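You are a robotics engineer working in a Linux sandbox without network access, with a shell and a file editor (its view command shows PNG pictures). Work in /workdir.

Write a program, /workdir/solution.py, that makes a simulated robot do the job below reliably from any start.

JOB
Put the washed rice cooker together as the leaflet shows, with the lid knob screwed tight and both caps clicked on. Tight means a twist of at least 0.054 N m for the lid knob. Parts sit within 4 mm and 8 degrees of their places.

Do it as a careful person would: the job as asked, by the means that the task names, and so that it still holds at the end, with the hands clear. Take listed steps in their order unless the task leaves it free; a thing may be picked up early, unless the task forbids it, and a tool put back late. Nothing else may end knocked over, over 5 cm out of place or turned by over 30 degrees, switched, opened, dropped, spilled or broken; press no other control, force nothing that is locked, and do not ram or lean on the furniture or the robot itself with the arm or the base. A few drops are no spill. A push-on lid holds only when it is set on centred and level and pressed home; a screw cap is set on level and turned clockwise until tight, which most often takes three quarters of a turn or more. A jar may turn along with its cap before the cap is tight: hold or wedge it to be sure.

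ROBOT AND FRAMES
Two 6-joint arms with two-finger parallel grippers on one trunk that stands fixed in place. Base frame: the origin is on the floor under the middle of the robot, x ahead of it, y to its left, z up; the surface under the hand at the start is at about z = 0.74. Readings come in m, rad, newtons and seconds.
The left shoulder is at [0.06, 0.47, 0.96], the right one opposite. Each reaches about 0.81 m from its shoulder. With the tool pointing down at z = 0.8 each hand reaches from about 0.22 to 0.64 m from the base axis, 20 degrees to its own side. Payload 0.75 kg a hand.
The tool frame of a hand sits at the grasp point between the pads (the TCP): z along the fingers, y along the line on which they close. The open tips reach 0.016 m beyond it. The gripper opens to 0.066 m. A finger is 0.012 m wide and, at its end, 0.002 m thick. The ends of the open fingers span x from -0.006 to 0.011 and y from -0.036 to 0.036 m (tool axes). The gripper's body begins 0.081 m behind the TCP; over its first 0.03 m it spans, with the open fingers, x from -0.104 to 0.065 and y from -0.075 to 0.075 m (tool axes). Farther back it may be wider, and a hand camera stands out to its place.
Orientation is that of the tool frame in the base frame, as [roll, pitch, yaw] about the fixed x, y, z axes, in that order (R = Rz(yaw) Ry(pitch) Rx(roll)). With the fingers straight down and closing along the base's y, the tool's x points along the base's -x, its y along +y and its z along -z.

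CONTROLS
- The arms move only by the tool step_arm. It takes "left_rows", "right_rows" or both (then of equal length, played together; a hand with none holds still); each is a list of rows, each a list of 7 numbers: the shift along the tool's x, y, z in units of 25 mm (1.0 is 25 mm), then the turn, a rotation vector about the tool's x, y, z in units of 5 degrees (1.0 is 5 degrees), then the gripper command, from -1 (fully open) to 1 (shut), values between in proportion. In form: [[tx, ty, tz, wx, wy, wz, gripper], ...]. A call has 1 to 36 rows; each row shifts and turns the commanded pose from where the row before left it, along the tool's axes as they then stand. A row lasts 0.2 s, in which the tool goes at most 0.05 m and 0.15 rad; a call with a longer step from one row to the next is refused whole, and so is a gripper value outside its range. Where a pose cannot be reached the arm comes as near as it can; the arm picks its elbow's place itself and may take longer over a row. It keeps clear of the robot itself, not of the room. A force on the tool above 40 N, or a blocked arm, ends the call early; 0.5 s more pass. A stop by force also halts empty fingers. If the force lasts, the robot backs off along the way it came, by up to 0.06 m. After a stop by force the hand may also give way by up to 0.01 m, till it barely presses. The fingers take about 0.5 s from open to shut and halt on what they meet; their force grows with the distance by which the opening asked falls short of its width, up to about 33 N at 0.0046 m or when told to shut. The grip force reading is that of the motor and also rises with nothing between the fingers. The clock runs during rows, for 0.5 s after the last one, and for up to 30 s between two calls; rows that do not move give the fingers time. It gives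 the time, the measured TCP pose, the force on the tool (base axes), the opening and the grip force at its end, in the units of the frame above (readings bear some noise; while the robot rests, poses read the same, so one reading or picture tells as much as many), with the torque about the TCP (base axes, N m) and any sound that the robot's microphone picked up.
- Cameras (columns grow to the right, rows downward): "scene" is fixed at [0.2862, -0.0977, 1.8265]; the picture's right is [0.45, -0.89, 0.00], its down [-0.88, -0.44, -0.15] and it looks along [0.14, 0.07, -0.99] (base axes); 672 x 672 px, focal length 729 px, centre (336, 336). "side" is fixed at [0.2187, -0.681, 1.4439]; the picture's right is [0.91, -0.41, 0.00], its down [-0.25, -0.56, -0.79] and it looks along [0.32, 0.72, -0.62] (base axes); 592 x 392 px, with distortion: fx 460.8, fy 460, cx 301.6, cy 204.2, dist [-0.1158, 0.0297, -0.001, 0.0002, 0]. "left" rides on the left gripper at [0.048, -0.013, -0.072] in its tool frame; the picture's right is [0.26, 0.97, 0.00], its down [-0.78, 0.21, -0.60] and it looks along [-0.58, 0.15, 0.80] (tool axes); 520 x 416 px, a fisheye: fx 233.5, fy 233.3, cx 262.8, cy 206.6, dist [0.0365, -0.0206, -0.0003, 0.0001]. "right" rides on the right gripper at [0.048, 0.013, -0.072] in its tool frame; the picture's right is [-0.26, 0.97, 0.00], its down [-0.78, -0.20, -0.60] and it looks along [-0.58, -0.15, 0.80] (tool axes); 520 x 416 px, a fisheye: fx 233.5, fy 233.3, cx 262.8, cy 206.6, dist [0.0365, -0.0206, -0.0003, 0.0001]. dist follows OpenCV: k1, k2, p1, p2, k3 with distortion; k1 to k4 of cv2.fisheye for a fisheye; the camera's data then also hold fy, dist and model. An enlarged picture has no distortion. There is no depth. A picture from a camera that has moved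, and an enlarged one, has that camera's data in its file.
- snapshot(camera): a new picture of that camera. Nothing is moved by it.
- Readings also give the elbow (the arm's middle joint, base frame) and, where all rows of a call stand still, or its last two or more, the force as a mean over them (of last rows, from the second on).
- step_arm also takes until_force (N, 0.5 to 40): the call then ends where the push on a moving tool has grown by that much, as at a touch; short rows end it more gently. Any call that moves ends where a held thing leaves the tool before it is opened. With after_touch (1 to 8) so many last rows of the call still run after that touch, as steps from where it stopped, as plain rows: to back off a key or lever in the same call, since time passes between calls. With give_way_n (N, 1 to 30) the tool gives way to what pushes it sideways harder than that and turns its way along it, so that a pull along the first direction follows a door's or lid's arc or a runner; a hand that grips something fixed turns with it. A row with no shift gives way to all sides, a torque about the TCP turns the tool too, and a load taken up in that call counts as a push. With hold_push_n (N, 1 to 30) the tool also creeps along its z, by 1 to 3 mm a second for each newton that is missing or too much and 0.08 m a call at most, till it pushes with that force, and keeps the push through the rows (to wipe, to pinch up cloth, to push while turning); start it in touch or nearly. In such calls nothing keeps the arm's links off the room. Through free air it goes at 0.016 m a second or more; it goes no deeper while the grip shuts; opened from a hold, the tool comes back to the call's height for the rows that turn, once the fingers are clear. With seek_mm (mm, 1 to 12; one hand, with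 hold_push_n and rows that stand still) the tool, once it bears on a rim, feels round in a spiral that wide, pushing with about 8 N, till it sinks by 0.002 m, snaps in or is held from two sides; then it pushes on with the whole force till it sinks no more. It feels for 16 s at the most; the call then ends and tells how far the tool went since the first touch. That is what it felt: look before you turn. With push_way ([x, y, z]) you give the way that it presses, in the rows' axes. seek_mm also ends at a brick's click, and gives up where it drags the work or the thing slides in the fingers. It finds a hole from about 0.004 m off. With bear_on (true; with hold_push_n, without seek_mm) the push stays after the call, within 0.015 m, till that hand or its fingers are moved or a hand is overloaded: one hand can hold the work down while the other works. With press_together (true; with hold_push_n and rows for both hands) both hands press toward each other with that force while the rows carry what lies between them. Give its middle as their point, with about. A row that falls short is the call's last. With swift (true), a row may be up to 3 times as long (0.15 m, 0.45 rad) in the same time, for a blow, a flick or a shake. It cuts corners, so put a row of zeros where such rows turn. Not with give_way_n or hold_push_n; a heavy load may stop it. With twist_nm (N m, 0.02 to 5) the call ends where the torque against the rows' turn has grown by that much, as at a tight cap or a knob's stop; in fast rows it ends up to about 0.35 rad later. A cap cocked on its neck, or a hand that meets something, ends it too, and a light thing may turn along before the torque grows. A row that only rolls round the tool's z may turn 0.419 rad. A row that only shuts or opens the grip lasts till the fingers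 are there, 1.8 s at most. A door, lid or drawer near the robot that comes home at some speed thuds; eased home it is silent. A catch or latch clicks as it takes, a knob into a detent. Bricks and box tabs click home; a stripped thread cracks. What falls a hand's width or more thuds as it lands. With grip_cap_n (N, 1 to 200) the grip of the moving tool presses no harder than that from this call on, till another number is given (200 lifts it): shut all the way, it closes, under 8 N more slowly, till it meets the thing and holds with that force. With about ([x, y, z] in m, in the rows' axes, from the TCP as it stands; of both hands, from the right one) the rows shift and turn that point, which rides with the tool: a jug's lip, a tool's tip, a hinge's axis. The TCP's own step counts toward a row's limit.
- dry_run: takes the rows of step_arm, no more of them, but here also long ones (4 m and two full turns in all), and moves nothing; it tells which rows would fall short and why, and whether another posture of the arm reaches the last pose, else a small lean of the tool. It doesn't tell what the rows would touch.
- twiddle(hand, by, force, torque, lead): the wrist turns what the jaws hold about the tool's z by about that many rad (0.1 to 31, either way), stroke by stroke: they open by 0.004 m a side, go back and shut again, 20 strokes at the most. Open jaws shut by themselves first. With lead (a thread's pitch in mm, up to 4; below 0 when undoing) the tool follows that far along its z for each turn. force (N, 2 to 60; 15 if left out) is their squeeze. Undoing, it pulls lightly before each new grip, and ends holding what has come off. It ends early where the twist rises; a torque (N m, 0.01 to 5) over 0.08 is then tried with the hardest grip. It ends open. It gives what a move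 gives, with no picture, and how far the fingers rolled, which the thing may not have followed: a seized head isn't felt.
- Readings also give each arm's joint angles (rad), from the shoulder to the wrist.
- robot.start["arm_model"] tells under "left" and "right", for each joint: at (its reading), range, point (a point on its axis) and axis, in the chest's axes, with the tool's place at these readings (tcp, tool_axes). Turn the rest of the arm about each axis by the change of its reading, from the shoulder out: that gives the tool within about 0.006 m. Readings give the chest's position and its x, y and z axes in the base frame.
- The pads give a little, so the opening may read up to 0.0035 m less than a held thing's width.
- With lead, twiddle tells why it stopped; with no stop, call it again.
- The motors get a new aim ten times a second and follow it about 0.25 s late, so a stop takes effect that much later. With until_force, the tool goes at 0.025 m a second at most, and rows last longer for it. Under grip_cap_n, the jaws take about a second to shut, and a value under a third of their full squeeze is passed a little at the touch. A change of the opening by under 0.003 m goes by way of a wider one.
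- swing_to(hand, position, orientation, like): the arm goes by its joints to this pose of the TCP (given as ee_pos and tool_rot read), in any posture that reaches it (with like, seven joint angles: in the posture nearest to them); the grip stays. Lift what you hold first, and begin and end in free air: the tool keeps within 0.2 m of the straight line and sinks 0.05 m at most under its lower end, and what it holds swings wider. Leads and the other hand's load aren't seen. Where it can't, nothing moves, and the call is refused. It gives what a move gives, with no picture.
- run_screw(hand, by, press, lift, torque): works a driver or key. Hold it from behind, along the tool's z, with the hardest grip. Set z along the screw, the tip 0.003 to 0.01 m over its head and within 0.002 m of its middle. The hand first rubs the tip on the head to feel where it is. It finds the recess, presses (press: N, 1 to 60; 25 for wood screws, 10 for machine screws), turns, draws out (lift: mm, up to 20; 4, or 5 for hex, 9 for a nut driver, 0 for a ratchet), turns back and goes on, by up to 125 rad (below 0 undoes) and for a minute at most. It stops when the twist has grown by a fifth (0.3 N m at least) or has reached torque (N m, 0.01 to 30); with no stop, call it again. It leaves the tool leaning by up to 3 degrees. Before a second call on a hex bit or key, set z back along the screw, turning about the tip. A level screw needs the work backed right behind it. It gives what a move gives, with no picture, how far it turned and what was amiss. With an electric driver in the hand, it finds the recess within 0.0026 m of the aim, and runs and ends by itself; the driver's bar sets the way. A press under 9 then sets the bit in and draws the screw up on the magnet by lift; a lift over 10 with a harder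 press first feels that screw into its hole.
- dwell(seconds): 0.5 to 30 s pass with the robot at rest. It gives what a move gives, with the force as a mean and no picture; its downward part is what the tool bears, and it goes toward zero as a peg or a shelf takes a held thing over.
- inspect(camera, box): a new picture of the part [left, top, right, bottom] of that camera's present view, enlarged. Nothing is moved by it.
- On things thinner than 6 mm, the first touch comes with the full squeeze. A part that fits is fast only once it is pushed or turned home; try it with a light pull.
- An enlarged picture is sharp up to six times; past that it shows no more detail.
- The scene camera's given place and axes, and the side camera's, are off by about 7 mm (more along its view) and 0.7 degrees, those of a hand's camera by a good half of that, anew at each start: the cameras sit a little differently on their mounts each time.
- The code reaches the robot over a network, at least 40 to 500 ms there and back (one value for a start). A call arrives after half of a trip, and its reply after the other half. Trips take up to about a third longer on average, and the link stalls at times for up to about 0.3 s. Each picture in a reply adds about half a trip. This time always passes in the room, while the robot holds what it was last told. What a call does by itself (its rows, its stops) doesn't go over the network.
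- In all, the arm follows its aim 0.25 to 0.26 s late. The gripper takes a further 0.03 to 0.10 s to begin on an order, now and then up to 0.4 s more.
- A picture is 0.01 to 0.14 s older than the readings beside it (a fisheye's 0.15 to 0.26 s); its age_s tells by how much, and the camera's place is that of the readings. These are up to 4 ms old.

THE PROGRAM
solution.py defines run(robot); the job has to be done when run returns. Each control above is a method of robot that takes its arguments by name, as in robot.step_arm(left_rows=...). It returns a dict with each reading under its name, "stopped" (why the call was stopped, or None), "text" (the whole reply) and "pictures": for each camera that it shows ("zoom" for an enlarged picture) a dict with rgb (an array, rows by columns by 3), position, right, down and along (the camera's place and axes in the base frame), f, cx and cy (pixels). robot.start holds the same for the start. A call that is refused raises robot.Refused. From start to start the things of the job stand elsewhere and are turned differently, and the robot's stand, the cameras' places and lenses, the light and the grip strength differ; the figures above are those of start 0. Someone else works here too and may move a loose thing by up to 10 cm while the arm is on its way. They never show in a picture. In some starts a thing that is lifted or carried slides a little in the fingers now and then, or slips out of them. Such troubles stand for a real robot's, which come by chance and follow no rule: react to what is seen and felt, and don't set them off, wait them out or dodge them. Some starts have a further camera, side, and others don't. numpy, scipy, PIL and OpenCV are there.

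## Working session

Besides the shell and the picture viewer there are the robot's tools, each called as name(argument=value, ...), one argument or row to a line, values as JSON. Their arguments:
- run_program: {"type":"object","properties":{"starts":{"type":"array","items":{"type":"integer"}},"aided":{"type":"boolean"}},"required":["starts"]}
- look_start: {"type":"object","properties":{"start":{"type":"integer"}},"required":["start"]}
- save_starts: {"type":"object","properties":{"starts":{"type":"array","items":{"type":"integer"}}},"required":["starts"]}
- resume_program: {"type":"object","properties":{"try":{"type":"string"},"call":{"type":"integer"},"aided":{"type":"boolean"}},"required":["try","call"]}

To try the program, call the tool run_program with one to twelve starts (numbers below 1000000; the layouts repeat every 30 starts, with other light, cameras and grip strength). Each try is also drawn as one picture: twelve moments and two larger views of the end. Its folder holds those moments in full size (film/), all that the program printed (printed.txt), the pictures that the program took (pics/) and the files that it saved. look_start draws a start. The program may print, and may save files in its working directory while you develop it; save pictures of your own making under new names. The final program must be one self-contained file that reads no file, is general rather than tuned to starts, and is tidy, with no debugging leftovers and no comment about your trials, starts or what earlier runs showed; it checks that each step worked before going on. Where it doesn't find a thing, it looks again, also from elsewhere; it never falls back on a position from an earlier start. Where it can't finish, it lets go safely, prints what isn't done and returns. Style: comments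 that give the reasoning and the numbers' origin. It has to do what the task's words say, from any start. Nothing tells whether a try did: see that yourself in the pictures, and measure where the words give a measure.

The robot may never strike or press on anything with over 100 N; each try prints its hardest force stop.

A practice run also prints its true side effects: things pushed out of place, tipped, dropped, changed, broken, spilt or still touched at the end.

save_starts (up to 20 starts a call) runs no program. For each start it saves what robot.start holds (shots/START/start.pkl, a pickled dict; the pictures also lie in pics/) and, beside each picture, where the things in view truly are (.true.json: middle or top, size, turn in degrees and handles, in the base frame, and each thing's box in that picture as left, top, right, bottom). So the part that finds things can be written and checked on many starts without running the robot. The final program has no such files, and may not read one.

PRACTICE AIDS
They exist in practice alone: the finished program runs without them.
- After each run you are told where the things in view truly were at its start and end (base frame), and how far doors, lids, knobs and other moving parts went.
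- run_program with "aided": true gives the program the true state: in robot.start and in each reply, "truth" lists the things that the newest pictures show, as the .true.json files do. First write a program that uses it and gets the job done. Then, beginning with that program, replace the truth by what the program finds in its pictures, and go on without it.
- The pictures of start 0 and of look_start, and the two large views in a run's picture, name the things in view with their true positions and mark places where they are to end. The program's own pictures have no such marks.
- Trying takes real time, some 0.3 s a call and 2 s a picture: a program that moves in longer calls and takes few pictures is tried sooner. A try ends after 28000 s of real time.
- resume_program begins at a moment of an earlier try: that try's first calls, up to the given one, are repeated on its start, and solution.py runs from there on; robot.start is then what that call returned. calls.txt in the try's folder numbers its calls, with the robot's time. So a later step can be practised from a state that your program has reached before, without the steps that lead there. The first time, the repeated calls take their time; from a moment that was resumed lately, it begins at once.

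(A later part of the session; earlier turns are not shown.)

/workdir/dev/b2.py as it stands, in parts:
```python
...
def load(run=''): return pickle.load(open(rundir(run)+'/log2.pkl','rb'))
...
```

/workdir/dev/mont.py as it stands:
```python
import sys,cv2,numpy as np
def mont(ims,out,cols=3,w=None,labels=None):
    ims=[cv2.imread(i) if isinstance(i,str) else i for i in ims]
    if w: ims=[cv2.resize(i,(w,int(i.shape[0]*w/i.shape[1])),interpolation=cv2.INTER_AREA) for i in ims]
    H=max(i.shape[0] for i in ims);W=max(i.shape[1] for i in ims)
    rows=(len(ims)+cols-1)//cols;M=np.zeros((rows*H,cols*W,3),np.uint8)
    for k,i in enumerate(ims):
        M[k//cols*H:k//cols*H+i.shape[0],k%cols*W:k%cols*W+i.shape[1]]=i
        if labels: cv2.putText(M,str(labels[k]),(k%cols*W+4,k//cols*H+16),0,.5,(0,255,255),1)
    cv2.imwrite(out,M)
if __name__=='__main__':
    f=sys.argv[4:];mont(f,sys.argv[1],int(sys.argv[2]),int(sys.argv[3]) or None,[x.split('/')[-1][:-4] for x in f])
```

```bash
cd /workdir && cut -c1-190 runs/027_start6/notes.txt | grep -v "look \[" | sed -n '60,125p'; cat dev/show.py dev/pick.py dev/b2.py
```

```text
[104 168s] shut pad [-89.5  -3.7  60.5] w 25.3 gf 33 F [-0.1  0.4  2.2] M [17.  7.  6.]
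[105 170s] lifted pad [-91.5  -2.9  88.2] w 25.3 gf 32 F [-0.3  0.9 -4.2] M [-13. -14. -10.]
[112 176s] held 0.26 0.69 128 [  2.8  -0.6  -3.7  19.6 520.6  -6.5]
[112 176s] base cooker 0.39 520 [ 0.3  0.2 -0.3  0.3 -0.9  0.7]
[122 197s] hover [ -0.5  -0.5  -2.3 -13.1  -8.  -10.2]
[122 197s]   feel [-0.5 -0.5 -2.3] 0 Fz 1.5
[123 198s]   feel [-0.3 -0.3 -1.7] 0 Fz 2.6
[124 200s]   feel [-0.4 -0.2 -0.9] 0 Fz 4.0
[126 203s] open pad [-95.    1.1  53.4] w 42.1 gf 0 F [-3.2  0.6  5.2] M [ 3.  1. 11.]
[128 206s] look switch cap 0.83 169 [-0.1 -0.8 -0.3 -2.1 31.5  7.4]
[128 206s] off switch cap [ 0.3 -0.6  1.7 -2.  31.5 17.5]
[128 207s] press Lw0:15@0>15@0
[135 213s] push 4 [-0.6  1.8  0.2  4.2  7.8  3.1]
[135 213s]  pad [-92.8  -1.8  65.7] w 4.8 gf 0 F [-0.8  0.6  4.1] M [17. 14.  1.]
[136 215s] push 7 [0.1 1.7 1.7 4.  4.8 3.1]
[136 215s]  pad [-93.5  -1.7  64.2] w 4.8 gf 0 F [-2.8  1.2  7. ] M [-12.  -9.  -5.]
[137 216s] push 10 [  4.3   0.3   8.8 -12.  -12.9   1.3]
[137 216s]  pad [-97.7  -0.3  57.1] w 5.0 gf 1 F [-5.6  3.   6.2] M [-17.  -7.  -8.]
[138 219s] FIT switch cap True set()
[138 219s]    truth switch cap switch ca [419. 104. 801.] y91.0 t0; rice cook [511. 119. 802.] y-93.0 t0;
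[138 219s] SAVED s1.pkl after call 138
[138 219s] off drip cup [-164.   -57.9  -50.     0.     0.   192. ]
[138 219s] ===== drip cup Lw40:0@0>0@0
[140 222s] look drip cup 0.58 350 [ 0.7 -1.  -0.8 -1.5  1.4  0.4]
[144 225s] pick miss [ 0.3  0.1 -0.8 -1.9 -1.5  1.6]
[145 226s] shut pad [-163.7   42.    28.7] w 38.9 gf 33 F [-1.2  1.6  2.5] M [10.  9. -2.]
[146 229s] lifted pad [-162.9   41.4   59.4] w 38.9 gf 33 F [ 0.2 -0.1 -3.9] M [-10.  -7.  -1.]
[152 239s] held 0.39 0.51 325 [ 0.  -0.2  3.6 -7.6 -8.1 -5.2]
[152 239s] base cooker 0.15 506 [  1.1  -0.2  -0.6  -1.6   0.9 -15.3]
[152 239s] TROUBLE the cooker is not where it should be
[161 251s]    truth drip cup drip cup [353. 147. 769.] y101.0 t0; rice cook [511. 119. 802.] y-93.0 t0;
[161 251s] off drip cup [-173.   -61.9  -50.     0.     0.   192. ]
[161 251s] ===== drip cup Lw40:0@0>0@0
[163 254s] look drip cup 0.39 334 [ 7.7  2.3 -0.2 -3.   1.   0.6]
[167 257s] pick miss [ 0.  -0.7 -0.9 -1.7  0.4 -1.3]
[168 258s] shut pad [-165.3   42.    29.8] w 38.9 gf 33 F [-0.7  0.3  7.4] M [26.  9.  1.]
[169 260s] lifted pad [-166.1   42.9   59.1] w 38.9 gf 33 F [-0.3  0.4 -4.3] M [-14. -16.   1.]
[175 269s] held 0.52 0.52 331 [ 0.1 -0.4  0.3 -1.   2.2 -6.9]
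[175 269s] base cooker 0.16 509 [  1.   -0.1  -0.4  -1.8  -0.1 -13. ]
[175 269s] TROUBLE the cooker is not where it should be
[185 283s]    truth drip cup drip cup [352. 146. 769.] y101.0 t0; rice cook [511. 119. 802.] y-93.0 t0;
[185 283s] off drip cup [-174.   -62.9  -50.     0.     0.   192. ]
[185 283s] ===== drip cup Lw40:22@100>22@-90
[187 286s] look drip cup 0.47 281 [ 7.2  2.5 -0.1 -0.4 -2.1 -6.2]
[193 291s] pick miss [-0.2  0.3  1.3  4.4 -2.7  1.2]
[194 292s] shut pad [-166.8   40.6   27.4] w 38.9 gf 33 F [ 3.2 -4.4  3.4] M [ 9. -1.  0.]
[195 294s] lifted pad [-166.5   38.8   57.6] w 38.9 gf 33 F [-0.6  0.9 -4.3] M [-18. -16.  -1.]
[201 305s] held 0.41 0.55 291 [ -1.5  -1.9   6.5  31.8 -12.8   2.6]
[201 305s] base cooker 0.13 445 [ 3.7  1.1 -0.5 -2.   3.4  6.1]
[201 305s] TROUBLE the cooker is not where it should be
[211 322s]    truth drip cup drip cup [351. 145. 769.] y100.0 t0; rice cook [511. 119. 802.] y-93.0 t0;
[211 322s] off drip cup [-175.   -63.9  -50.     0.     0.   174.5]
[211 322s] ===== drip cup Lw40:22@100>22@-90
[213 325s] look drip cup 0.47 288 [ 7.9  3.2  0.   0.1 -1.1 10.2]
[217 328s] pick miss [ 0.  -0.4 -1.  -2.6 -7.1 -3.9]
[218 330s] shut pad [-166.9   40.5   30. ] w 38.9 gf 33 F [-3.1  3.8  3.4] M [-9. -6. -1.]
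[219 332s] lifted pad [-167.2   39.8   59.3] w 38.9 gf 34 F [-0.8  1.1 -4.1] M [-14. -11.  -4.]
[225 342s] held 0.54 0.54 262 [ 0.9 -1.8  4.1 29.9 26.9  8.1]
[225 342s] base cooker 0.14 448 [ 4.9  1.1  0.5 -5.1  5.6 11.2]
[225 342s] TROUBLE the cooker is not where it should be
[237 366s]    truth drip cup drip cup [351. 145. 769.] y101.0 t0; rice cook [511. 119. 802.] y-93.0 t0;
[237 366s] off drip cup [-175.   -63.9  -50.     0.     0.   192. ]
[237 366s] ===== drip cup Lw40:15@-79>15@-90
[239 369s] look drip cup 0.42 337 [ 7.3  2.5 -0.1 -6.  -1.1 -5.8]
[244 375s] pick miss [-0.5 -0.3 -0.7  0.5  7.3 -5.4]
[245 377s] shut pad [-166.6   39.    29.3] w 38.9 gf 33 F [-0.1  0.3  3.4] M [19. 11. -5.]
exec(open('/workdir/dev/b2.py').read())
# show.py RUN tags width cols [all] [gain]
V=views(sys.argv[1],sys.argv[2]);mode=sys.argv[5] if len(sys.argv)>5 else 'zoom'
L=[(n,v) for n,v in V.items() if mode=='all' or (mode=='zoom')!=v.fisheye]
mont([draw(v,gain=float(sys.argv[6]) if len(sys.argv)>6 else 1.2) for n,v in L],'/workdir/v/a.png',int(sys.argv[4]),int(sys.argv[3]),[f"{n} {v.e['cam']} {v.e['tag']}" for n,v in L])
exec(open('/workdir/dev/b2.py').read())
# pick.py RUN n,n,n width cols [gain]
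V=views(sys.argv[1]);L=[(int(n),V[int(n)]) for n in sys.argv[2].split(',')]
mont([draw(v,gain=float(sys.argv[5]) if len(sys.argv)>5 else 1.2) for n,v in L],'/workdir/v/a.png',int(sys.argv[4]),int(sys.argv[3]),[f"{n} {v.e['cam']} {v.e['tag']}" for n,v in L])
import glob,pickle,sys,json,time
sys.path.insert(0,'/workdir/dev')
for f in sorted(glob.glob('/workdir/src/*.py')): exec(compile(open(f).read(),f,'exec'))
from mont import mont
note=print
np.set_printoptions(precision=1,suppress=True,linewidth=170)
def rundir(run): return sorted(glob.glob(f'/workdir/runs/{run}*'))[-1] if run else sorted(glob.glob('/workdir/runs/*'))[-1]
def load(run=''): return pickle.load(open(rundir(run)+'/log2.pkl','rb'))
def toview(e):
    v=View.__new__(View);v.__dict__.update(e['lens']);v.pose=v.pose.copy();v.rgb=e['rgb'];v.screens=[];v.blurred={}
    v.tone=np.log(cv2.GaussianBlur(v.rgb.astype(np.float32),(0,0),.8)+14)
    if 'tool' in e: v.screens=[(finger_screen(e['width']),e['tool'])]
    v.e=e;return v
def views(run='',tag=None): return {e['n']:toview(e) for e in load(run) if e['kind']=='view' and (tag is None or e['tag'] in tag.split(','))}
def draw(v,items=(),up=1,gain=1.0):
    im=cv2.resize(np.clip(v.rgb[:,:,::-1]*float(gain),0,255).astype(np.uint8),None,fx=up,fy=up,interpolation=cv2.INTER_CUBIC)
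    for k,(s,T) in enumerate(items):
        for p in v.edges(s,T)[2]:
            cv2.circle(im,tuple(int(x) for x in ((p+.5)*up-.5)*16),16,[(0,255,255),(255,0,255),(0,255,0)][k%3],-1,cv2.LINE_AA,4)
    for k,P in enumerate(getattr(v,'e',{}).get('marks',[]) if not items else []):
        for p in P: cv2.circle(im,tuple(int(x) for x in ((p+.5)*up-.5)*16),16,[(0,255,255),(255,0,255),(0,255,0)][k%3],-1,cv2.LINE_AA,4)
    return im
def plane(v,T,o,a,b,ra,rb,k=4,gain=2.,grid=10):
    A,B=np.meshgrid(np.arange(ra[0]*k,ra[1]*k)/k,np.arange(rb[1]*k,rb[0]*k,-1)/k)
    P=carry(T,(np.array(o)+A[...,None]*a+B[...,None]*b)*MM)
    im=np.clip(sample(v.rgb,v.pixels(P))[:,:,::-1]*float(gain),0,255).astype(np.uint8).copy()
    for x in range(ra[0],ra[1],grid): im[::6,(x-ra[0])*k]=(0,255,255);cv2.putText(im,str(x),((x-ra[0])*k,10),0,.33,(0,0,255))
    for x in range(rb[1],rb[0],-grid): im[(rb[1]-x)*k,::6]=(0,255,255);cv2.putText(im,str(x),(0,(rb[1]-x)*k+4),0,.33,(0,0,255))
    return im
class Fake:
    def __init__(s,start): s.start=start
def cell(run='',name='cal.pkl',start=None):
    d=rundir(run);c=Cell(Fake(pickle.load(open((start or d)+'/start.pkl','rb'))))
    for o,x in zip([c]+c.arms,pickle.load(open(d+'/'+name,'rb'))): o.__dict__.update(x)
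    return c
```

```bash
cd /workdir && grep -h "heard" runs/027_start6/notes.txt | head; for s in 2 20 4 6; do grep "truth switch" runs/027_start$s/notes.txt; done; python3 dev/pick.py 027_start6 62,63,96,97,99,111,127,128 400 4
```

```text
[81 127s]    truth switch cap switch ca [469.  54. 801.] y90.0 t0; rice cook [551.  65. 802.] y-90.0 t0;
[84 132s]    truth switch cap switch ca [469.  54. 801.] y89.0 t0; rice cook [551.  65. 802.] y-90.0 t0;
[77 147s]    truth switch cap switch ca [419.   4. 801.] y89.0 t0; rice cook [501.  15. 802.] y-90.0 t0;
[138 219s]    truth switch cap switch ca [419. 104. 801.] y91.0 t0; rice cook [511. 119. 802.] y-93.0 t0;Traceback (most recent call last):
  File "/workdir/dev/pick.py", line 3, in <module>
    V=views(sys.argv[1]);L=[(int(n),V[int(n)]) for n in sys.argv[2].split(',')]
                                    ~^^^^^^^^
KeyError: 96
```

```bash
cd /workdir && python3 dev/pick.py 027_start6 62,63,97,99,112,128,151,152 400 4; grep -n "^ *\(9[3-9]\|13[4-8]\)" runs/027_start6/calls.txt | cut -c1-150; ls runs/027_start6/
```

```text
93:93 157.8 s step_arm
94:94 159.1 s step_arm
95:95 160.4 s step_arm
96:96 162.7 s step_arm
97:97 162.9 s inspect
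98:98 169.7 s step_arm
99:99 169.9 s inspect
134:134 222.4 s step_arm
135:135 223.7 s step_arm
136:136 225.1 s step_arm
137:137 226.4 s step_arm
138:138 230.1 s step_arm
calls.txt
film
film.png
log2.pkl
notes.txt
pics
printed.txt
s0.pkl
s1.pkl
s2.pkl
solution.py
start.pkl
```

View /workdir/v/a.png

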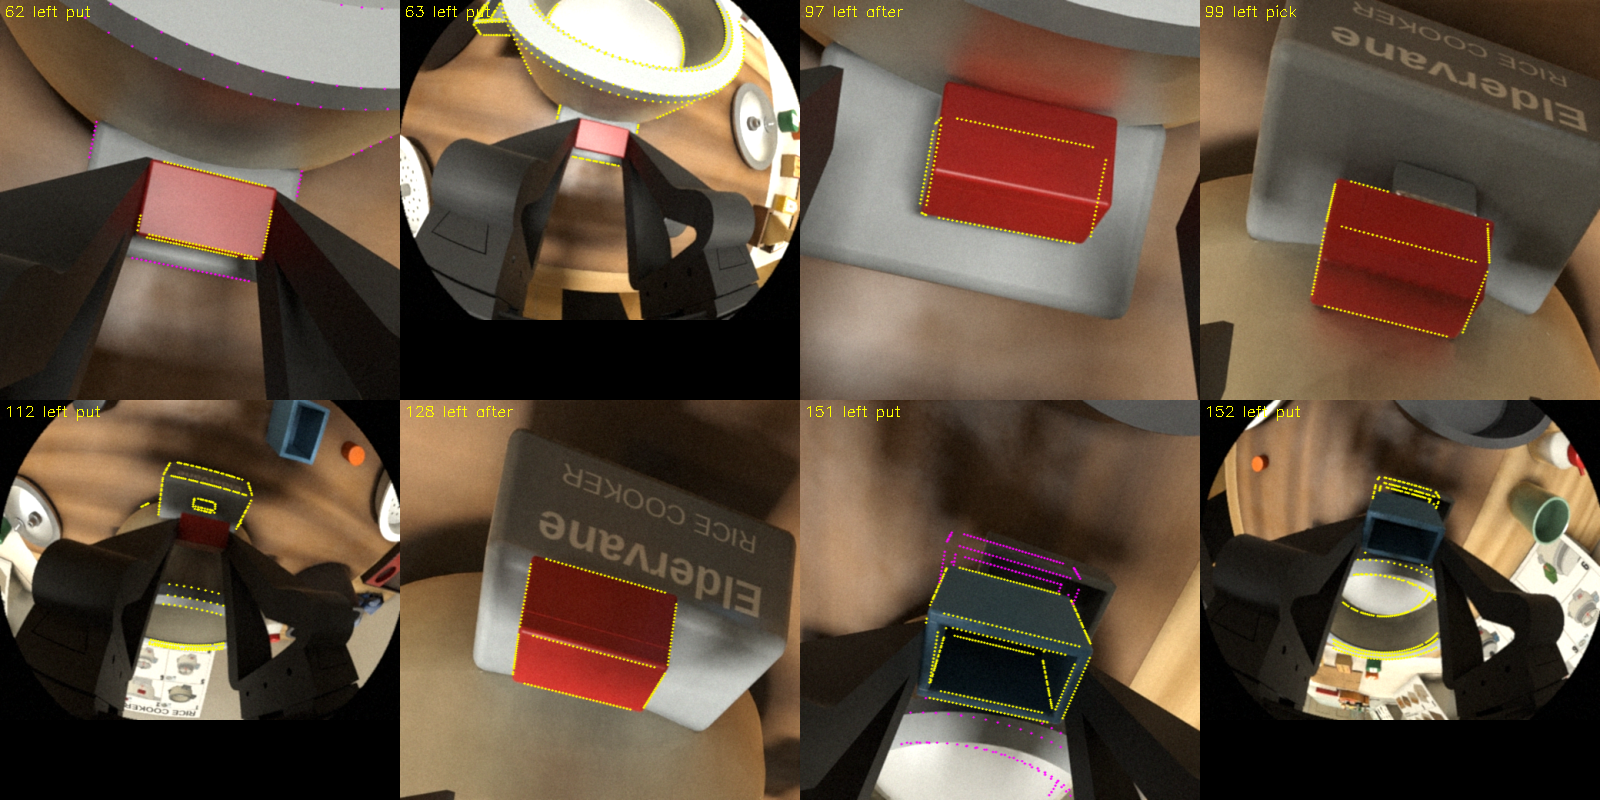

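```bash
cd /workdir && cat > /tmp/q.py <<'E'
exec(open('/workdir/dev/b2.py').read())
for s,rng in ((2,(66,83)),(6,(120,140)),(20,(66,86)),(4,(60,79))):
    print('---',s)
    for e in load(f'027_start{s}'):
        if e['kind']=='step_arm' and rng[0]<=e['n']<=rng[1]:
            r=e['reply'];T={t['name']:t for t in r.get('truth') or []}
            h='left' if 'left_rows' in e['args'] else 'right'
            print(e['n'],e['tag'],np.array(r[h+'_ee_pos'])*1e3,r[h+'_contact_force'],[(k,T[k]['centre'],T[k]['tilt']) for k in('switch cap','rice cooker') if k in T],'snap' in r['text'])
E
python3 /tmp/q.py
```

```text
--- 2
66 put [469.   52.2 825.1] [1.9, -1.9, 2.3] [('switch cap', [0.469, 0.054, 0.814], 1), ('rice cooker', [0.551, 0.065, 0.802], 0)] False
67 put [468.9  52.1 822.7] [1.0, -1.5, 2.1] [('switch cap', [0.469, 0.054, 0.812], 1), ('rice cooker', [0.551, 0.065, 0.802], 0)] False
68 put [468.   53.1 816.7] [0.6, -0.4, 0.9] [('switch cap', [0.468, 0.055, 0.806], 1), ('rice cooker', [0.551, 0.065, 0.802], 0)] False
69 put [468.   53.7 816.2] [-3.5, 3.9, 2.3] [('switch cap', [0.468, 0.055, 0.805], 1), ('rice cooker', [0.551, 0.065, 0.802], 0)] False
70 put [468.5  53.1 814.9] [-1.1, 2.2, 0.5] [('switch cap', [0.468, 0.055, 0.804], 1), ('rice cooker', [0.551, 0.065, 0.802], 0)] False
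71 put [468.9  52.5 813.8] [-7.4, 10.2, 0.6] [('switch cap', [0.469, 0.054, 0.803], 1), ('rice cooker', [0.551, 0.065, 0.802], 0)] False
72 put [468.8  52.3 813.7] [-0.4, 0.1, 1.4] [('switch cap', [0.469, 0.054, 0.803], 1), ('rice cooker', [0.551, 0.065, 0.802], 0)] False
73 put [468.6  52.2 813.6] [-1.3, -0.3, 0.7] [('switch cap', [0.469, 0.054, 0.803], 0), ('rice cooker', [0.551, 0.065, 0.802], 0)] False
74 put [468.   53.2 859. ] [-0.8, 0.0, -4.0] [('switch cap', [0.469, 0.054, 0.803], 0), ('rice cooker', [0.551, 0.065, 0.802], 0)] False
76 press [472.2  51.3 857.7] [-8.1, 9.6, -0.5] [('switch cap', [0.469, 0.054, 0.803], 0), ('rice cooker', [0.551, 0.065, 0.802], 0)] False
77 press [475.2  52.9 842.3] [1.7, -1.5, 2.2] [('switch cap', [0.469, 0.054, 0.803], 0), ('rice cooker', [0.551, 0.065, 0.802], 0)] False
78 press [474.6  53.2 834.2] [1.0, -2.0, 2.4] [('switch cap', [0.469, 0.054, 0.803], 0), ('rice cooker', [0.551, 0.065, 0.802], 0)] False
79 press [473.   54.  829.4] [1.2, -1.7, 3.1] [('switch cap', [0.469, 0.054, 0.803], 0), ('rice cooker', [0.551, 0.065, 0.802], 0)] False
80 press [472.8  53.1 829.1] [1.5, -0.6, 2.4] [('switch cap', [0.469, 0.054, 0.803], 0), ('rice cooker', [0.551, 0.065, 0.802], 0)] False
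81 press [473.3  52.3 827.4] [-2.8, 3.4, 6.2] [('switch cap', [0.469, 0.054, 0.802], 0), ('rice cooker', [0.551, 0.065, 0.802], 0)] False
82 press [471.2  51.7 823.6] [-6.9, 6.3, 9.2] [('switch cap', [0.467, 0.054, 0.799], 2), ('rice cooker', [0.548, 0.065, 0.803], 3)] False
83 press [470.   51.4 820.8] [-9.7, 6.4, 12.1] [('switch cap', [0.465, 0.054, 0.796], 4), ('rice cooker', [0.547, 0.065, 0.804], 5)] True
--- 6
120 put [414.4 104.8 814.4] [-4.3, -1.9, 1.3] [('switch cap', [0.419, 0.104, 0.803], 1), ('rice cooker', [0.511, 0.119, 0.802], 0)] False
121 put [414.3 104.8 814.2] [-4.9, 2.2, 2.9] [('switch cap', [0.419, 0.104, 0.803], 1), ('rice cooker', [0.511, 0.119, 0.802], 0)] False
122 put [414.3 104.8 814.1] [-4.7, 0.6, 1.5] [('switch cap', [0.419, 0.104, 0.803], 1), ('rice cooker', [0.511, 0.119, 0.802], 0)] False
123 put [414.1 104.6 813.5] [-2.8, -0.1, 2.6] [('switch cap', [0.419, 0.104, 0.802], 1), ('rice cooker', [0.511, 0.119, 0.802], 0)] False
124 put [414.2 104.5 812.7] [-3.9, 1.7, 4.0] [('switch cap', [0.419, 0.104, 0.801], 1), ('rice cooker', [0.511, 0.119, 0.802], 0)] False
125 put [414.4 104.4 812.6] [-4.8, 0.5, 6.6] [('switch cap', [0.419, 0.104, 0.801], 1), ('rice cooker', [0.511, 0.119, 0.802], 0)] False
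126 put [416.  105.  812.6] [-1.3, 0.6, 5.0] [('switch cap', [0.419, 0.103, 0.801], 0), ('rice cooker', [0.511, 0.119, 0.802], 0)] False
127 put [416.4 105.9 852.8] [-0.3, 1.7, -3.6] [('switch cap', [0.419, 0.103, 0.801], 0), ('rice cooker', [0.511, 0.119, 0.802], 0)] False
129 press [424.4 105.5 856.9] [-1.3, 1.1, 2.0] [('switch cap', [0.419, 0.103, 0.801], 0), ('rice cooker', [0.511, 0.119, 0.802], 0)] False
130 press [425.  104.7 840.2] [2.3, -1.8, 2.1] [('switch cap', [0.419, 0.103, 0.801], 0), ('rice cooker', [0.511, 0.119, 0.802], 0)] False
131 press [423.3 103.3 833.5] [1.6, -1.1, 2.8] [('switch cap', [0.419, 0.103, 0.801], 0), ('rice cooker', [0.511, 0.119, 0.802], 0)] False
132 press [422.3 103.7 829.6] [-0.8, 2.4, 1.4] [('switch cap', [0.419, 0.103, 0.801], 0), ('rice cooker', [0.511, 0.119, 0.802], 0)] False
133 press [422.2 105.2 828.2] [-3.7, 4.6, 1.1] [('switch cap', [0.419, 0.103, 0.801], 0), ('rice cooker', [0.511, 0.119, 0.802], 0)] False
134 press [422.9 105.2 828.2] [-2.1, 2.5, 1.5] [('switch cap', [0.419, 0.103, 0.801], 0), ('rice cooker', [0.511, 0.119, 0.802], 0)] False
135 press [423.5 102.4 826.5] [-0.1, 0.4, 3.9] [('switch cap', [0.419, 0.103, 0.801], 0), ('rice cooker', [0.511, 0.119, 0.802], 0)] False
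136 press [422.9 102.5 825. ] [-3.2, 0.8, 7.4] [('switch cap', [0.418, 0.103, 0.8], 1), ('rice cooker', [0.51, 0.119, 0.803], 1)] False
137 press [418.9 103.7 817.9] [-4.4, 2.9, 6.3] [('switch cap', [0.414, 0.104, 0.793], 6), ('rice cooker', [0.505, 0.119, 0.804], 6)] False
138 press [419.5 108.2 856.6] [-0.6, 0.2, -3.7] [('switch cap', [0.419, 0.104, 0.801], 0), ('rice cooker', [0.511, 0.119, 0.802], 0)] False
139 pick [354.9 146.7 830.1] [-1.6, 1.0, 0.6] [('switch cap', [0.419, 0.104, 0.801], 0), ('rice cooker', [0.511, 0.119, 0.802], 0)] False
--- 20
66 put [469.   52.2 825.1] [1.9, -1.9, 2.3] [('switch cap', [0.469, 0.054, 0.814], 1), ('rice cooker', [0.551, 0.065, 0.802], 0)] False
67 put [468.9  52.1 822.7] [1.0, -1.5, 2.1] [('switch cap', [0.469, 0.054, 0.812], 1), ('rice cooker', [0.551, 0.065, 0.802], 0)] False
68 put [468.   53.1 816.7] [0.6, -0.4, 0.9] [('switch cap', [0.468, 0.055, 0.806], 1), ('rice cooker', [0.551, 0.065, 0.802], 0)] False
69 put [468.   53.7 816.2] [-3.5, 3.9, 2.3] [('switch cap', [0.468, 0.055, 0.805], 1), ('rice cooker', [0.551, 0.065, 0.802], 0)] False
70 put [468.5  53.1 814.9] [-1.1, 2.2, 0.5] [('switch cap', [0.468, 0.055, 0.804], 1), ('rice cooker', [0.551, 0.065, 0.802], 0)] False
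71 put [468.9  52.5 813.8] [-7.4, 10.2, 0.6] [('switch cap', [0.469, 0.054, 0.803], 1), ('rice cooker', [0.551, 0.065, 0.802], 0)] False
72 put [468.8  52.3 813.7] [-0.4, 0.1, 1.4] [('switch cap', [0.469, 0.054, 0.803], 1), ('rice cooker', [0.551, 0.065, 0.802], 0)] False
73 put [468.6  52.2 813.6] [-1.3, -0.3, 0.7] [('switch cap', [0.469, 0.054, 0.803], 0), ('rice cooker', [0.551, 0.065, 0.802], 0)] False
74 put [468.   53.2 859. ] [-0.8, 0.0, -4.0] [('switch cap', [0.469, 0.054, 0.803], 0), ('rice cooker', [0.551, 0.065, 0.802], 0)] False
76 press [472.2  51.3 857.7] [-8.1, 9.6, -0.5] [('switch cap', [0.469, 0.054, 0.803], 0), ('rice cooker', [0.551, 0.065, 0.802], 0)] False
77 press [475.2  52.9 842.3] [1.7, -1.5, 2.2] [('switch cap', [0.469, 0.054, 0.803], 0), ('rice cooker', [0.551, 0.065, 0.802], 0)] False
78 press [474.6  53.2 834.2] [1.0, -2.0, 2.4] [('switch cap', [0.469, 0.054, 0.803], 0), ('rice cooker', [0.551, 0.065, 0.802], 0)] False
79 press [473.   54.  829.4] [1.2, -1.7, 3.1] [('switch cap', [0.469, 0.054, 0.803], 0), ('rice cooker', [0.551, 0.065, 0.802], 0)] False
80 press [472.8  53.1 829.1] [1.5, -0.6, 2.4] [('switch cap', [0.469, 0.054, 0.803], 0), ('rice cooker', [0.551, 0.065, 0.802], 0)] False
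81 press [473.3  52.3 827.4] [-2.8, 3.4, 6.2] [('switch cap', [0.469, 0.054, 0.802], 0), ('rice cooker', [0.551, 0.065, 0.802], 0)] False
82 press [471.2  51.7 823.6] [-6.9, 6.3, 9.2] [('switch cap', [0.467, 0.054, 0.799], 2), ('rice cooker', [0.548, 0.065, 0.803], 3)] False
83 press [470.   51.4 820.8] [-9.7, 6.4, 12.1] [('switch cap', [0.465, 0.054, 0.796], 4), ('rice cooker', [0.547, 0.065, 0.804], 5)] True
84 press [472.1  55.5 859.5] [-0.5, 1.5, -4.5] [('switch cap', [0.469, 0.054, 0.801], 0), ('rice cooker', [0.551, 0.065, 0.802], 0)] False
85 pick [349.5 110.5 825.2] [1.3, -1.7, 2.8] [('switch cap', [0.469, 0.054, 0.801], 0), ('rice cooker', [0.551, 0.065, 0.802], 0)] False
--- 4
60 put [414.7   5.5 829.6] [0.4, 1.9, 1.4] [('switch cap', [0.418, 0.004, 0.815], 1), ('rice cooker', [0.501, 0.015, 0.802], 0)] False
61 put [415.5   5.9 825.4] [2.0, 1.4, 1.7] [('switch cap', [0.419, 0.004, 0.811], 2), ('rice cooker', [0.501, 0.015, 0.802], 0)] False
62 put [414.8   5.5 822. ] [-2.8, -2.8, 2.3] [('switch cap', [0.418, 0.004, 0.808], 2), ('rice cooker', [0.501, 0.015, 0.802], 0)] False
63 put [414.9   5.2 819.1] [-4.4, -6.2, 2.2] [('switch cap', [0.418, 0.004, 0.805], 2), ('rice cooker', [0.501, 0.015, 0.802], 0)] False
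64 put [415.5   5.6 816.3] [-6.2, -9.7, 3.4] [('switch cap', [0.419, 0.004, 0.803], 2), ('rice cooker', [0.501, 0.015, 0.802], 0)] False
65 put [415.6   5.8 816.5] [-3.7, -5.3, 1.8] [('switch cap', [0.419, 0.004, 0.803], 2), ('rice cooker', [0.501, 0.015, 0.802], 0)] False
66 put [415.3   5.4 814.4] [3.7, 6.6, 0.0] [('switch cap', [0.419, 0.004, 0.803], 0), ('rice cooker', [0.501, 0.015, 0.802], 0)] False
67 put [414.9   6.7 855.1] [0.3, 0.5, -3.2] [('switch cap', [0.419, 0.004, 0.803], 0), ('rice cooker', [0.501, 0.015, 0.802], 0)] False
69 press [ 300.2 -450.4 1057.9] [0.8, 1.0, 2.4] [('switch cap', [0.419, 0.004, 0.803], 0)] False
70 press [418.1  -0.4 855.9] [1.4, -1.5, 3.3] [('switch cap', [0.419, 0.004, 0.803], 0), ('rice cooker', [0.501, 0.015, 0.802], 0)] False
71 press [417.8  -2.9 839.1] [-3.4, 5.7, 1.1] [('switch cap', [0.419, 0.004, 0.803], 0), ('rice cooker', [0.501, 0.015, 0.802], 0)] False
72 press [418.1  -3.5 835. ] [-3.1, 5.4, 0.2] [('switch cap', [0.419, 0.004, 0.803], 0), ('rice cooker', [0.501, 0.015, 0.802], 0)] False
73 press [418.1  -3.8 832.3] [-2.1, 3.9, 1.2] [('switch cap', [0.419, 0.004, 0.803], 0), ('rice cooker', [0.501, 0.015, 0.802], 0)] False
74 press [418.1  -3.5 829.6] [-2.4, 4.8, 4.7] [('switch cap', [0.419, 0.004, 0.802], 0), ('rice cooker', [0.501, 0.015, 0.802], 0)] False
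75 press [417.2  -3.8 826.8] [-6.1, 7.8, 7.1] [('switch cap', [0.418, 0.004, 0.8], 2), ('rice cooker', [0.499, 0.015, 0.803], 2)] False
76 press [416.3  -4.  825.2] [-6.3, 5.2, 13.8] [('switch cap', [0.417, 0.004, 0.798], 2), ('rice cooker', [0.499, 0.015, 0.803], 3)] True
77 press [418.4  -1.1 863.1] [-0.8, 2.0, -4.3] [('switch cap', [0.419, 0.004, 0.801], 0), ('rice cooker', [0.501, 0.015, 0.802], 0)] False
78 pick [311.4 -50.9 839.1] [2.1, -2.2, 2.1] [('switch cap', [0.419, 0.004, 0.801], 0), ('rice cooker', [0.501, 0.015, 0.802], 0)] False
```

```bash
cd /workdir && sed -i "s|def rundir(run): return sorted(glob.glob(f'/workdir/runs/{run}\*'))\[-1\] if run|def rundir(run): return (glob.glob(f'/workdir/runs/{run}') or sorted(glob.glob(f'/workdir/runs/{run}*')))[-1] if run|" dev/b2.py && cat > dev/calls.py <<'E'
exec(open('/workdir/dev/b2.py').read())
# calls.py RUN a b [thing,thing]
np.set_printoptions(precision=2)
for e in load(sys.argv[1]):
    if e['kind']=='step_arm' and int(sys.argv[2])<=e['n']<=int(sys.argv[3]):
        r=e['reply'];T={t['name']:t for t in r.get('truth') or []}
        h='left' if 'left_rows' in e['args'] else 'right'
        print(e['n'],e['tag'],h[0],len(e['args'][h+'_rows']),(np.array(r[h+'_ee_pos'])*1e3).round(1),'q',np.array(r[h+'_joint angles'])[[0,1,3,4,5,6]],'F',r[h+'_contact_force'],*[f"{k[:6]} {(np.array(T[k]['centre'])*1e3).astype(int)} y{T[k]['yaw']:.0f} t{T[k]['tilt']}" for k in (sys.argv[4].split(',') if len(sys.argv)>4 else []) if k in T],'snap'*('snap' in r['text']))
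E
python3 dev/calls.py 027_start2 396 404; python3 dev/calls.py 027_start2 453 468 "vent cap,cooker lid"; python3 dev/calls.py 027_start4 358 364 "vent cap,rice cooker"; python3 dev/calls.py 027_start6 66 94 "switch cap,rice cooker" | cut -c1-40,80-200 | sed -n '1~2p'; python3 -c "
import pickle;s=pickle.load(open('runs/027_start2/start.pkl','rb'));print(s['arm_model']['left']['range'],s['arm_model']['right']['range'])"
```

```text
396 screw l 9 [559.3  54.7 948.9] q [ 0.68  0.61  1.23  0.12  0.53 -0.18] F [-1.9, 0.6, -4.9] 
397 screw l 15 [ 302.5  451.4 1056.5] q [ 0.07 -0.37  1.96  0.01  1.57  0.07] F [3.1, -0.9, 2.5] 
399 pick r 27 [ 300.6 -453.  1238.8] q [ 0.06 -0.21  1.17  0.02  2.19  0.05] F [-4.7, 0.0, -6.8] 
401 pick r 36 [ 310.2 -411.3 1231. ] q [ 0.27 -0.15  1.14 -0.06  2.19 -0.03] F [-4.3, -1.7, -7.6] 
402 pick r 21 [ 312.2 -404.2 1230.9] q [ 0.3  -0.14  1.13 -0.08  2.19 -0.04] F [-4.7, -2.4, -6.4] 
403 pick r 36 [ 320.  -380.5 1223.9] q [ 0.4  -0.09  1.1  -0.12  2.19 -0.12] F [-6.0, -2.5, -7.1] 
404 pick r 10 [ 324.5 -373.6 1222.7] q [ 0.43 -0.07  1.08 -0.14  2.19 -0.14] F [-3.8, -2.3, -4.7] 
453 put l 3 [604.7  57.3 933. ] q [ 0.45  1.19  0.23  0.78  1.31 -1.12] F [-3.0, 1.0, 0.9] vent c [606  55 924] y106 t1 cooker [566  53 889] y-89 t0 
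454 put l 3 [603.2  56.2 932.4] q [ 0.45  1.2   0.22  0.79  1.31 -1.13] F [-1.9, 0.9, 1.9] vent c [605  54 924] y106 t1 cooker [566  53 889] y-89 t0 
457 put l 3 [603.1  56.  932.6] q [ 0.45  1.2   0.21  0.79  1.31 -1.13] F [-1.4, 1.2, 1.5] vent c [605  53 924] y106 t1 cooker [566  53 889] y-89 t0 
458 put l 3 [602.1  58.1 916.2] q [ 0.45  1.2   0.26  0.78  1.3  -1.12] F [5.2, -2.4, 1.8] vent c [604  56 908] y106 t2 cooker [566  53 889] y-89 t0 
459 put l 3 [602.2  57.8 916.2] q [ 0.45  1.16  0.33  0.79  1.27 -1.16] F [10.0, -3.8, 2.1] vent c [604  56 908] y106 t2 cooker [566  53 889] y-89 t0 
460 put l 3 [602.3  58.5 917.2] q [ 0.45  1.16  0.33  0.78  1.27 -1.16] F [-6.6, 3.1, -1.2] vent c [604  56 909] y106 t2 cooker [566  53 889] y-89 t0 
461 put l 3 [604.5  58.6 922.3] q [ 0.45  1.17  0.3   0.77  1.28 -1.14] F [4.3, -1.4, 0.4] vent c [606  56 914] y107 t2 cooker [566  53 889] y-89 t0 
462 put l 3 [603.9  59.1 916.7] q [ 0.45  1.17  0.32  0.77  1.27 -1.15] F [5.9, -3.1, 2.1] vent c [605  57 908] y107 t2 cooker [566  53 889] y-89 t0 
463 put l 3 [603.1  57.9 926.5] q [ 0.45  1.18  0.27  0.78  1.3  -1.13] F [-5.0, 2.0, -0.2] vent c [605  55 918] y106 t1 cooker [566  53 889] y-89 t0 
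464 put l 3 [602.9  57.3 914.9] q [ 0.45  1.17  0.33  0.79  1.26 -1.14] F [6.9, -4.4, 1.0] vent c [604  55 907] y107 t2 cooker [566  53 889] y-89 t0 
465 put l 3 [602.8  59.1 913.4] q [ 0.45  1.17  0.32  0.78  1.27 -1.16] F [-6.6, 2.7, -0.5] vent c [604  57 905] y106 t2 cooker [566  55 889] y-88 t0 
466 put l 3 [602.9  59.1 913.8] q [ 0.45  1.17  0.32  0.78  1.27 -1.16] F [-6.5, 2.6, -0.8] vent c [605  57 905] y106 t2 cooker [566  55 889] y-88 t0 
467 put l 3 [604.2  58.2 926.7] q [ 0.45  1.19  0.24  0.77  1.3  -1.13] F [-4.1, 0.3, 0.8] vent c [606  56 918] y106 t1 cooker [566  55 889] y-88 t0 
468 put l 2 [604.3  57.9 931.9] q [ 0.45  1.19  0.23  0.77  1.31 -1.12] F [-3.3, 0.9, 1.1] vent c [608  56 904] y103 t30 cooker [566  55 889] y-88 t0 
358 pick l 2 [344.6  -8.9 771.6] q [ 1.17  0.81  1.37 -0.56  0.78  1.54] F [-3.4, 7.4, 2.3] vent c [354  -4 757] y-92 t0 rice c [501  15 802] y-90 t0 
359 pick l 8 [345.4  -9.5 803.6] q [ 1.17  0.75  1.36 -0.53  0.84  1.49] F [-0.3, 0.0, -5.2] vent c [355  -5 789] y-92 t0 rice c [501  15 802] y-90 t0 
360 put l 19 [547.1   0.3 972.1] q [ 0.82  1.02  0.31 -0.2   1.3   0.56] F [-2.6, 3.7, 4.0] vent c [538  18 910] y-105 t3 rice c [501  15 802] y-90 t0 
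361 put l 5 [541.4   6.1 919.7] q [ 0.82  1.06  0.37 -0.2   1.3   0.57] F [8.1, -10.5, 0.6] vent c [541  14 908] y-104 t2 rice c [501  15 802] y-90 t0 
362 put l 8 [537.6  10.5 927.6] q [ 0.82  1.03  0.38 -0.2   1.33  0.56] F [9.6, -11.0, -0.1] vent c [537  19 912] y-104 t4 rice c [501  15 802] y-90 t0 
363 put l 2 [536.3  11.2 943.8] q [ 0.82  1.02  0.36 -0.19  1.35  0.55] F [-20.3, 22.2, -7.1] vent c [538  26 898] y-107 t11 rice c [501  15 802] y-90 t0 
364 put l 10 [534.   16.6 938.2] q [ 0.82  1.03  0.36 -0.2   1.38  0.55] F [-21.2, 25.1, -7.9] vent c [537  26 898] y-107 t11 rice c [501  15 803] y-90 t0 
66 put l 3 [413.7 102.9 819.5] q [ 1.    5.2, 1.6] switch [421 102 812] y91 t1 rice c [501 115 802] y-90 t0 
68 put l 3 [413.9 102.3 817.7] q [ 1.    3.0, 4.5] switch [421 101 810] y90 t1 rice c [501 115 803] y-90 t0 
70 put l 3 [414.3 102.  817.4] q [ 1.    1.7, 6.0] switch [421 101 810] y90 t1 rice c [501 115 802] y-90 t0 
72 put l 3 [414.6 102.7 817.6] q [ 1.   -0.6, 7.4] switch [421 102 810] y91 t1 rice c [501 115 802] y-90 t0 
74 put l 3 [413.4 103.3 816.5] q [ 1.   0.1, 5.4] switch [420 103 809] y91 t1 rice c [500 115 803] y-90 t1 
76 put l 3 [413.6 102.6 816.5] q [ 1.   -1.3, 6.1] switch [420 102 809] y90 t0 rice c [500 115 803] y-90 t1 
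78 put l 3 [412.5 103.3 815.7] q [ 1.    4.6, 6.9] switch [419 102 808] y91 t0 rice c [499 115 803] y-90 t2 
80 put l 3 [414.3 101.1 815.3] q [ 1.    4.8, 7.9] switch [421 100 808] y90 t0 rice c [499 115 803] y-90 t2 
82 put l 3 [413.7 101.  814.3] q [ 1.    2.8, 5.5] switch [420 100 807] y90 t1 rice c [498 115 804] y-90 t3 
84 put l 3 [414.1 101.9 815. ] q [ 1.    3.8, 5.0] switch [421 101 807] y91 t1 rice c [499 115 803] y-90 t3 
86 put l 3 [414.3 101.9 815.1] q [ 1.    1.8, 6.3] switch [421 101 807] y91 t0 rice c [499 115 803] y-90 t2 
88 put l 3 [415.7 101.3 816.4] q [ 1.   0.6, 7.3] switch [423 101 809] y91 t0 rice c [500 115 803] y-90 t1 
90 put l 3 [413.5 101.4 815.2] q [ 1.    0.9, 6.9] switch [420 101 807] y91 t0 rice c [499 115 803] y-90 t2 
92 put l 3 [413.7 101.1 813.8] q [ 1.    -3.9, 6.3] switch [420 100 806] y90 t0 rice c [498 115 804] y-90 t4 
94 put l 3 [413.4 101.9 811.9] q [ 1.   -2.7, 4.8] switch [420 101 804] y90 t1 rice c [496 115 804] y-90 t5 
[[-3.05433, 3.05433], [-1.81514, 1.22173], [0.0, 0.0], [0.03491, 3.10669], [-3.05433, 3.05433], [-1.8326, 2.19911], [-3.05433, 3.05433]] [[-3.05433, 3.05433], [-1.81514, 1.22173], [0.0, 0.0], [0.03491, 3.10669], [-3.05433, 3.05433], [-1.8326, 2.19911], [-3.05433, 3.05433]]
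```

```bash
cd /workdir && cat > /tmp/q.py <<'E'
exec(open('/workdir/dev/b2.py').read())
for e in load('027_start4'):
    if e['kind']=='step_arm' and 359<=e['n']<=362:
        print(e['n'],np.array(e['args']['left_rows']).round(2)[-8:]);print(e['reply']['text'][:900]);print([t for t in e['reply']['truth'] if t['name']=='vent cap'])
E
python3 /tmp/q.py; ls runs/027_start4/film; cat runs/027_start4/calls.txt | sed -n '358,364p'
```

```text
359 [[-0.1 -0.1 -0.2  0.1 -0.  -0.   1. ]
 [-0.2 -0.1 -0.4  0.1 -0.1 -0.1  1. ]
 [-0.2 -0.1 -0.4  0.1 -0.1 -0.1  1. ]
 [-0.2 -0.  -0.4  0.  -0.   0.   1. ]
 [-0.2 -0.1 -0.4  0.1 -0.  -0.   1. ]
 [-0.1 -0.1 -0.2  0.1 -0.  -0.   1. ]
 [ 0.   0.   0.   0.   0.   0.   1. ]
 [ 0.   0.   0.   0.   0.   0.   1. ]]
time: 766.1
left_ee_pos: [0.3454, -0.0095, 0.8036]
left_tool_rot: [-3.06, 0.457, -3.122]
left_contact_force: [-0.3, 0.0, -5.2]
left_mean force: [-0.58, 1.13, -4.17]
left_ft_torque: [-0.12, -0.09, -0.06]
left_width: 0.0179
left_grasp_force: 33.3
left_joint angles: [1.169, 0.754, 0.0, 1.363, -0.532, 0.838, 1.492]
left_elbow: [0.1571, 0.2409, 1.1381]
right_ee_pos: [0.2976, -0.4512, 1.0537]
right_tool_rot: [3.134, -0.016, 3.135]
right_contact_force: [-0.2, 0.1, -0.2]
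right_mean force: [0.23, 0.36, -0.27]
right_ft_torque: [0.01, 0.0, -0.01]
right_width: 0.0482
right_grasp_force: 0.0
right_joint angles: [0.072, -0.387, 0.0, 1.983, 0.009, 1.564, 0.079]
right_elbow: [0.0019, -0.4739, 1.26]
left joints allow a turn about the tool's z of: [4.538, -1.571]
chest position: [0.0, 0.0001, 0.9599]
chest axes: [[1.0, 0.0, 0.0], [0.0, 1.0, 0.0], [0.0, 0.0, 1.0]]
[{'name': 'vent cap', 'centre': [0.355, -0.005, 0.789], 'size': [0.019, 0.019, 0.014], 'yaw': -92.0, 'tilt': 0, 'foot_top_z': [0.781, 0.796]}]
360 [[-0.9  0.5 -0.5  0.2 -0.1  0.4  1. ]
 [-0.5  0.2  0.2  0.1 -0.1  0.2  1. ]
 [-0.1 -0.2  1.1  0.  -0.1 -0.   1. ]
 [ 0.1 -0.2  1.1  0.  -0.1 -0.   1. ]
 [ 0.2 -0.1  1.1  0.  -0.  -0.   1. ]
 [ 0.3  0.1  0.5 -0.1  0.2  0.1  1. ]
 [ 0.   0.   0.   0.   0.   0.   1. ]
 [ 0.   0.   0.   0.   0.   0.   1. ]]
time: 770.9
left_ee_pos: [0.5471, 0.0003, 0.9721]
left_tool_rot: [-3.021, 0.546, 2.913]
left_contact_force: [-2.6, 3.7, 4.0]
left_mean force: [-1.42, 1.89, 1.14]
left_ft_torque: [-0.14, -0.05, 0.06]
left_width: 0.0179
left_grasp_force: 33.2
left_joint angles: [0.824, 1.016, 0.0, 0.307, -0.197, 1.299, 0.564]
left_elbow: [0.255, 0.2598, 1.068]
right_ee_pos: [0.2976, -0.4512, 1.0537]
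right_tool_rot: [3.134, -0.016, 3.135]
right_contact_force: [0.4, -0.1, 0.3]
right_mean force: [-0.04, 0.07, 0.2]
right_ft_torque: [0.0, -0.02, -0.02]
right_width: 0.0482
right_grasp_force: 0.1
right_joint angles: [0.072, -0.387, 0.0, 1.983, 0.009, 1.564, 0.079]
right_elbow: [0.0019, -0.4739, 1.26]
left joints allow a turn about the tool's z of: [0.0, 0.0]
chest position: [0.0, -0.0, 0.9599]
chest axes: [[1.0, 0.0, 0.0], [0.0, 1.0, 0.0001], [0.0, -0.0001, 1.0]]
[{'name': 'vent cap', 'centre': [0.538, 0.018, 0.91], 'size': [0.019, 0.019, 0.014], 'yaw': -105.0, 'tilt': 3, 'foot_top_z': [0.902, 0.917]}]
361 [[ 0.1  0.   0.2 -0.1  0.1 -0.   1. ]
 [ 0.1  0.   0.2 -0.1  0.1 -0.   1. ]
 [ 0.1  0.   0.2 -0.1  0.1  0.   1. ]
 [ 0.   0.   0.   0.   0.   0.   1. ]
 [ 0.   0.   0.   0.   0.   0.   1. ]]
time: 772.3
left_ee_pos: [0.5414, 0.0061, 0.9197]
left_tool_rot: [-3.089, 0.458, 2.885]
left_contact_force: [8.1, -10.5, 0.6]
left_ft_torque: [0.1, 0.11, -0.01]
left_width: 0.0179
left_grasp_force: 33.2
left_joint angles: [0.824, 1.058, 0.0, 0.37, -0.201, 1.3, 0.567]
left_elbow: [0.2569, 0.257, 1.0558]
right_ee_pos: [0.2976, -0.4512, 1.0537]
right_tool_rot: [3.134, -0.016, 3.135]
right_contact_force: [-0.1, -0.5, 0.3]
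right_ft_torque: [-0.01, 0.0, 0.03]
right_width: 0.0482
right_grasp_force: 0.0
right_joint angles: [0.072, -0.387, 0.0, 1.983, 0.009, 1.564, 0.079]
right_elbow: [0.0019, -0.4739, 1.26]
left joints allow a turn about the tool's z of: [3.491, -2.443]
chest position: [0.0, 0.0001, 0.9599]
chest axes: [[1.0, 0.0, 0.0], [0.0, 1.0, 0.0], [0.0, 0.0, 1.0]]
stops so far: 1, the hardest at 40 N
stopped in row 3 (left hand): the force on the tool passed its limit at 40 N (the readings
[{'name': 'vent cap', 'centre': [0.541, 0.014, 0.908], 'size': [0.019, 0.019, 0.014], 'yaw': -104.0, 'tilt': 2, 'foot_top_z': [0.901, 0.916]}]
362 [[-0.1 -0.  -0.2  0.1 -0.   0.   1. ]
 [-0.2 -0.  -0.4  0.  -0.   0.1  1. ]
 [-0.2 -0.  -0.4  0.1 -0.1 -0.   1. ]
 [-0.2 -0.  -0.4  0.1 -0.1 -0.   1. ]
 [-0.2 -0.  -0.4  0.1 -0.1 -0.   1. ]
 [-0.1  0.  -0.2  0.  -0.   0.   1. ]
 [ 0.   0.   0.   0.   0.   0.   1. ]
 [ 0.   0.   0.   0.   0.   0.   1. ]]
time: 774.0
left_ee_pos: [0.5376, 0.0105, 0.9276]
left_tool_rot: [-3.1, 0.444, 2.874]
left_contact_force: [9.6, -11.0, -0.1]
left_ft_torque: [0.09, 0.03, 0.0]
left_width: 0.0179
left_grasp_force: 32.8
left_joint angles: [0.824, 1.035, 0.0, 0.382, -0.197, 1.326, 0.557]
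left_elbow: [0.2561, 0.2578, 1.0619]
right_ee_pos: [0.2976, -0.4512, 1.0537]
right_tool_rot: [3.134, -0.016, 3.135]
right_contact_force: [0.4, 0.3, 0.5]
right_ft_torque: [0.0, 0.03, 0.01]
right_width: 0.0482
right_grasp_force: 0.0
right_joint angles: [0.072, -0.387, 0.0, 1.983, 0.009, 1.564, 0.079]
right_elbow: [0.0019, -0.4739, 1.26]
left joints allow a turn about the tool's z of: [3.491, -2.443]
chest position: [0.0, 0.0001, 0.9599]
chest axes: [[1.0, 0.0, 0.0], [0.0, 1.0, 0.0], [0.0, 0.0, 1.0]]
stops so far: 2, the hardest at 40 N
stopped in row 4 (left hand): the force on the tool passed its limit at 40 N (the readings 
[{'name': 'vent cap', 'centre': [0.537, 0.019, 0.912], 'size': [0.019, 0.019, 0.014], 'yaw': -104.0, 'tilt': 4, 'foot_top_z': [0.905, 0.92]}]
00_0s.png
01_34s.png
02_84s.png
03_122s.png
04_176s.png
05_255s.png
06_404s.png
07_565s.png
08_700s.png
09_786s.png
10_867s.png
11_871s.png
358 763.4 s step_arm
359 766.1 s step_arm
360 770.9 s step_arm
361 772.3 s step_arm
362 774.0 s step_arm
363 775.3 s step_arm
364 777.0 s step_arm
```

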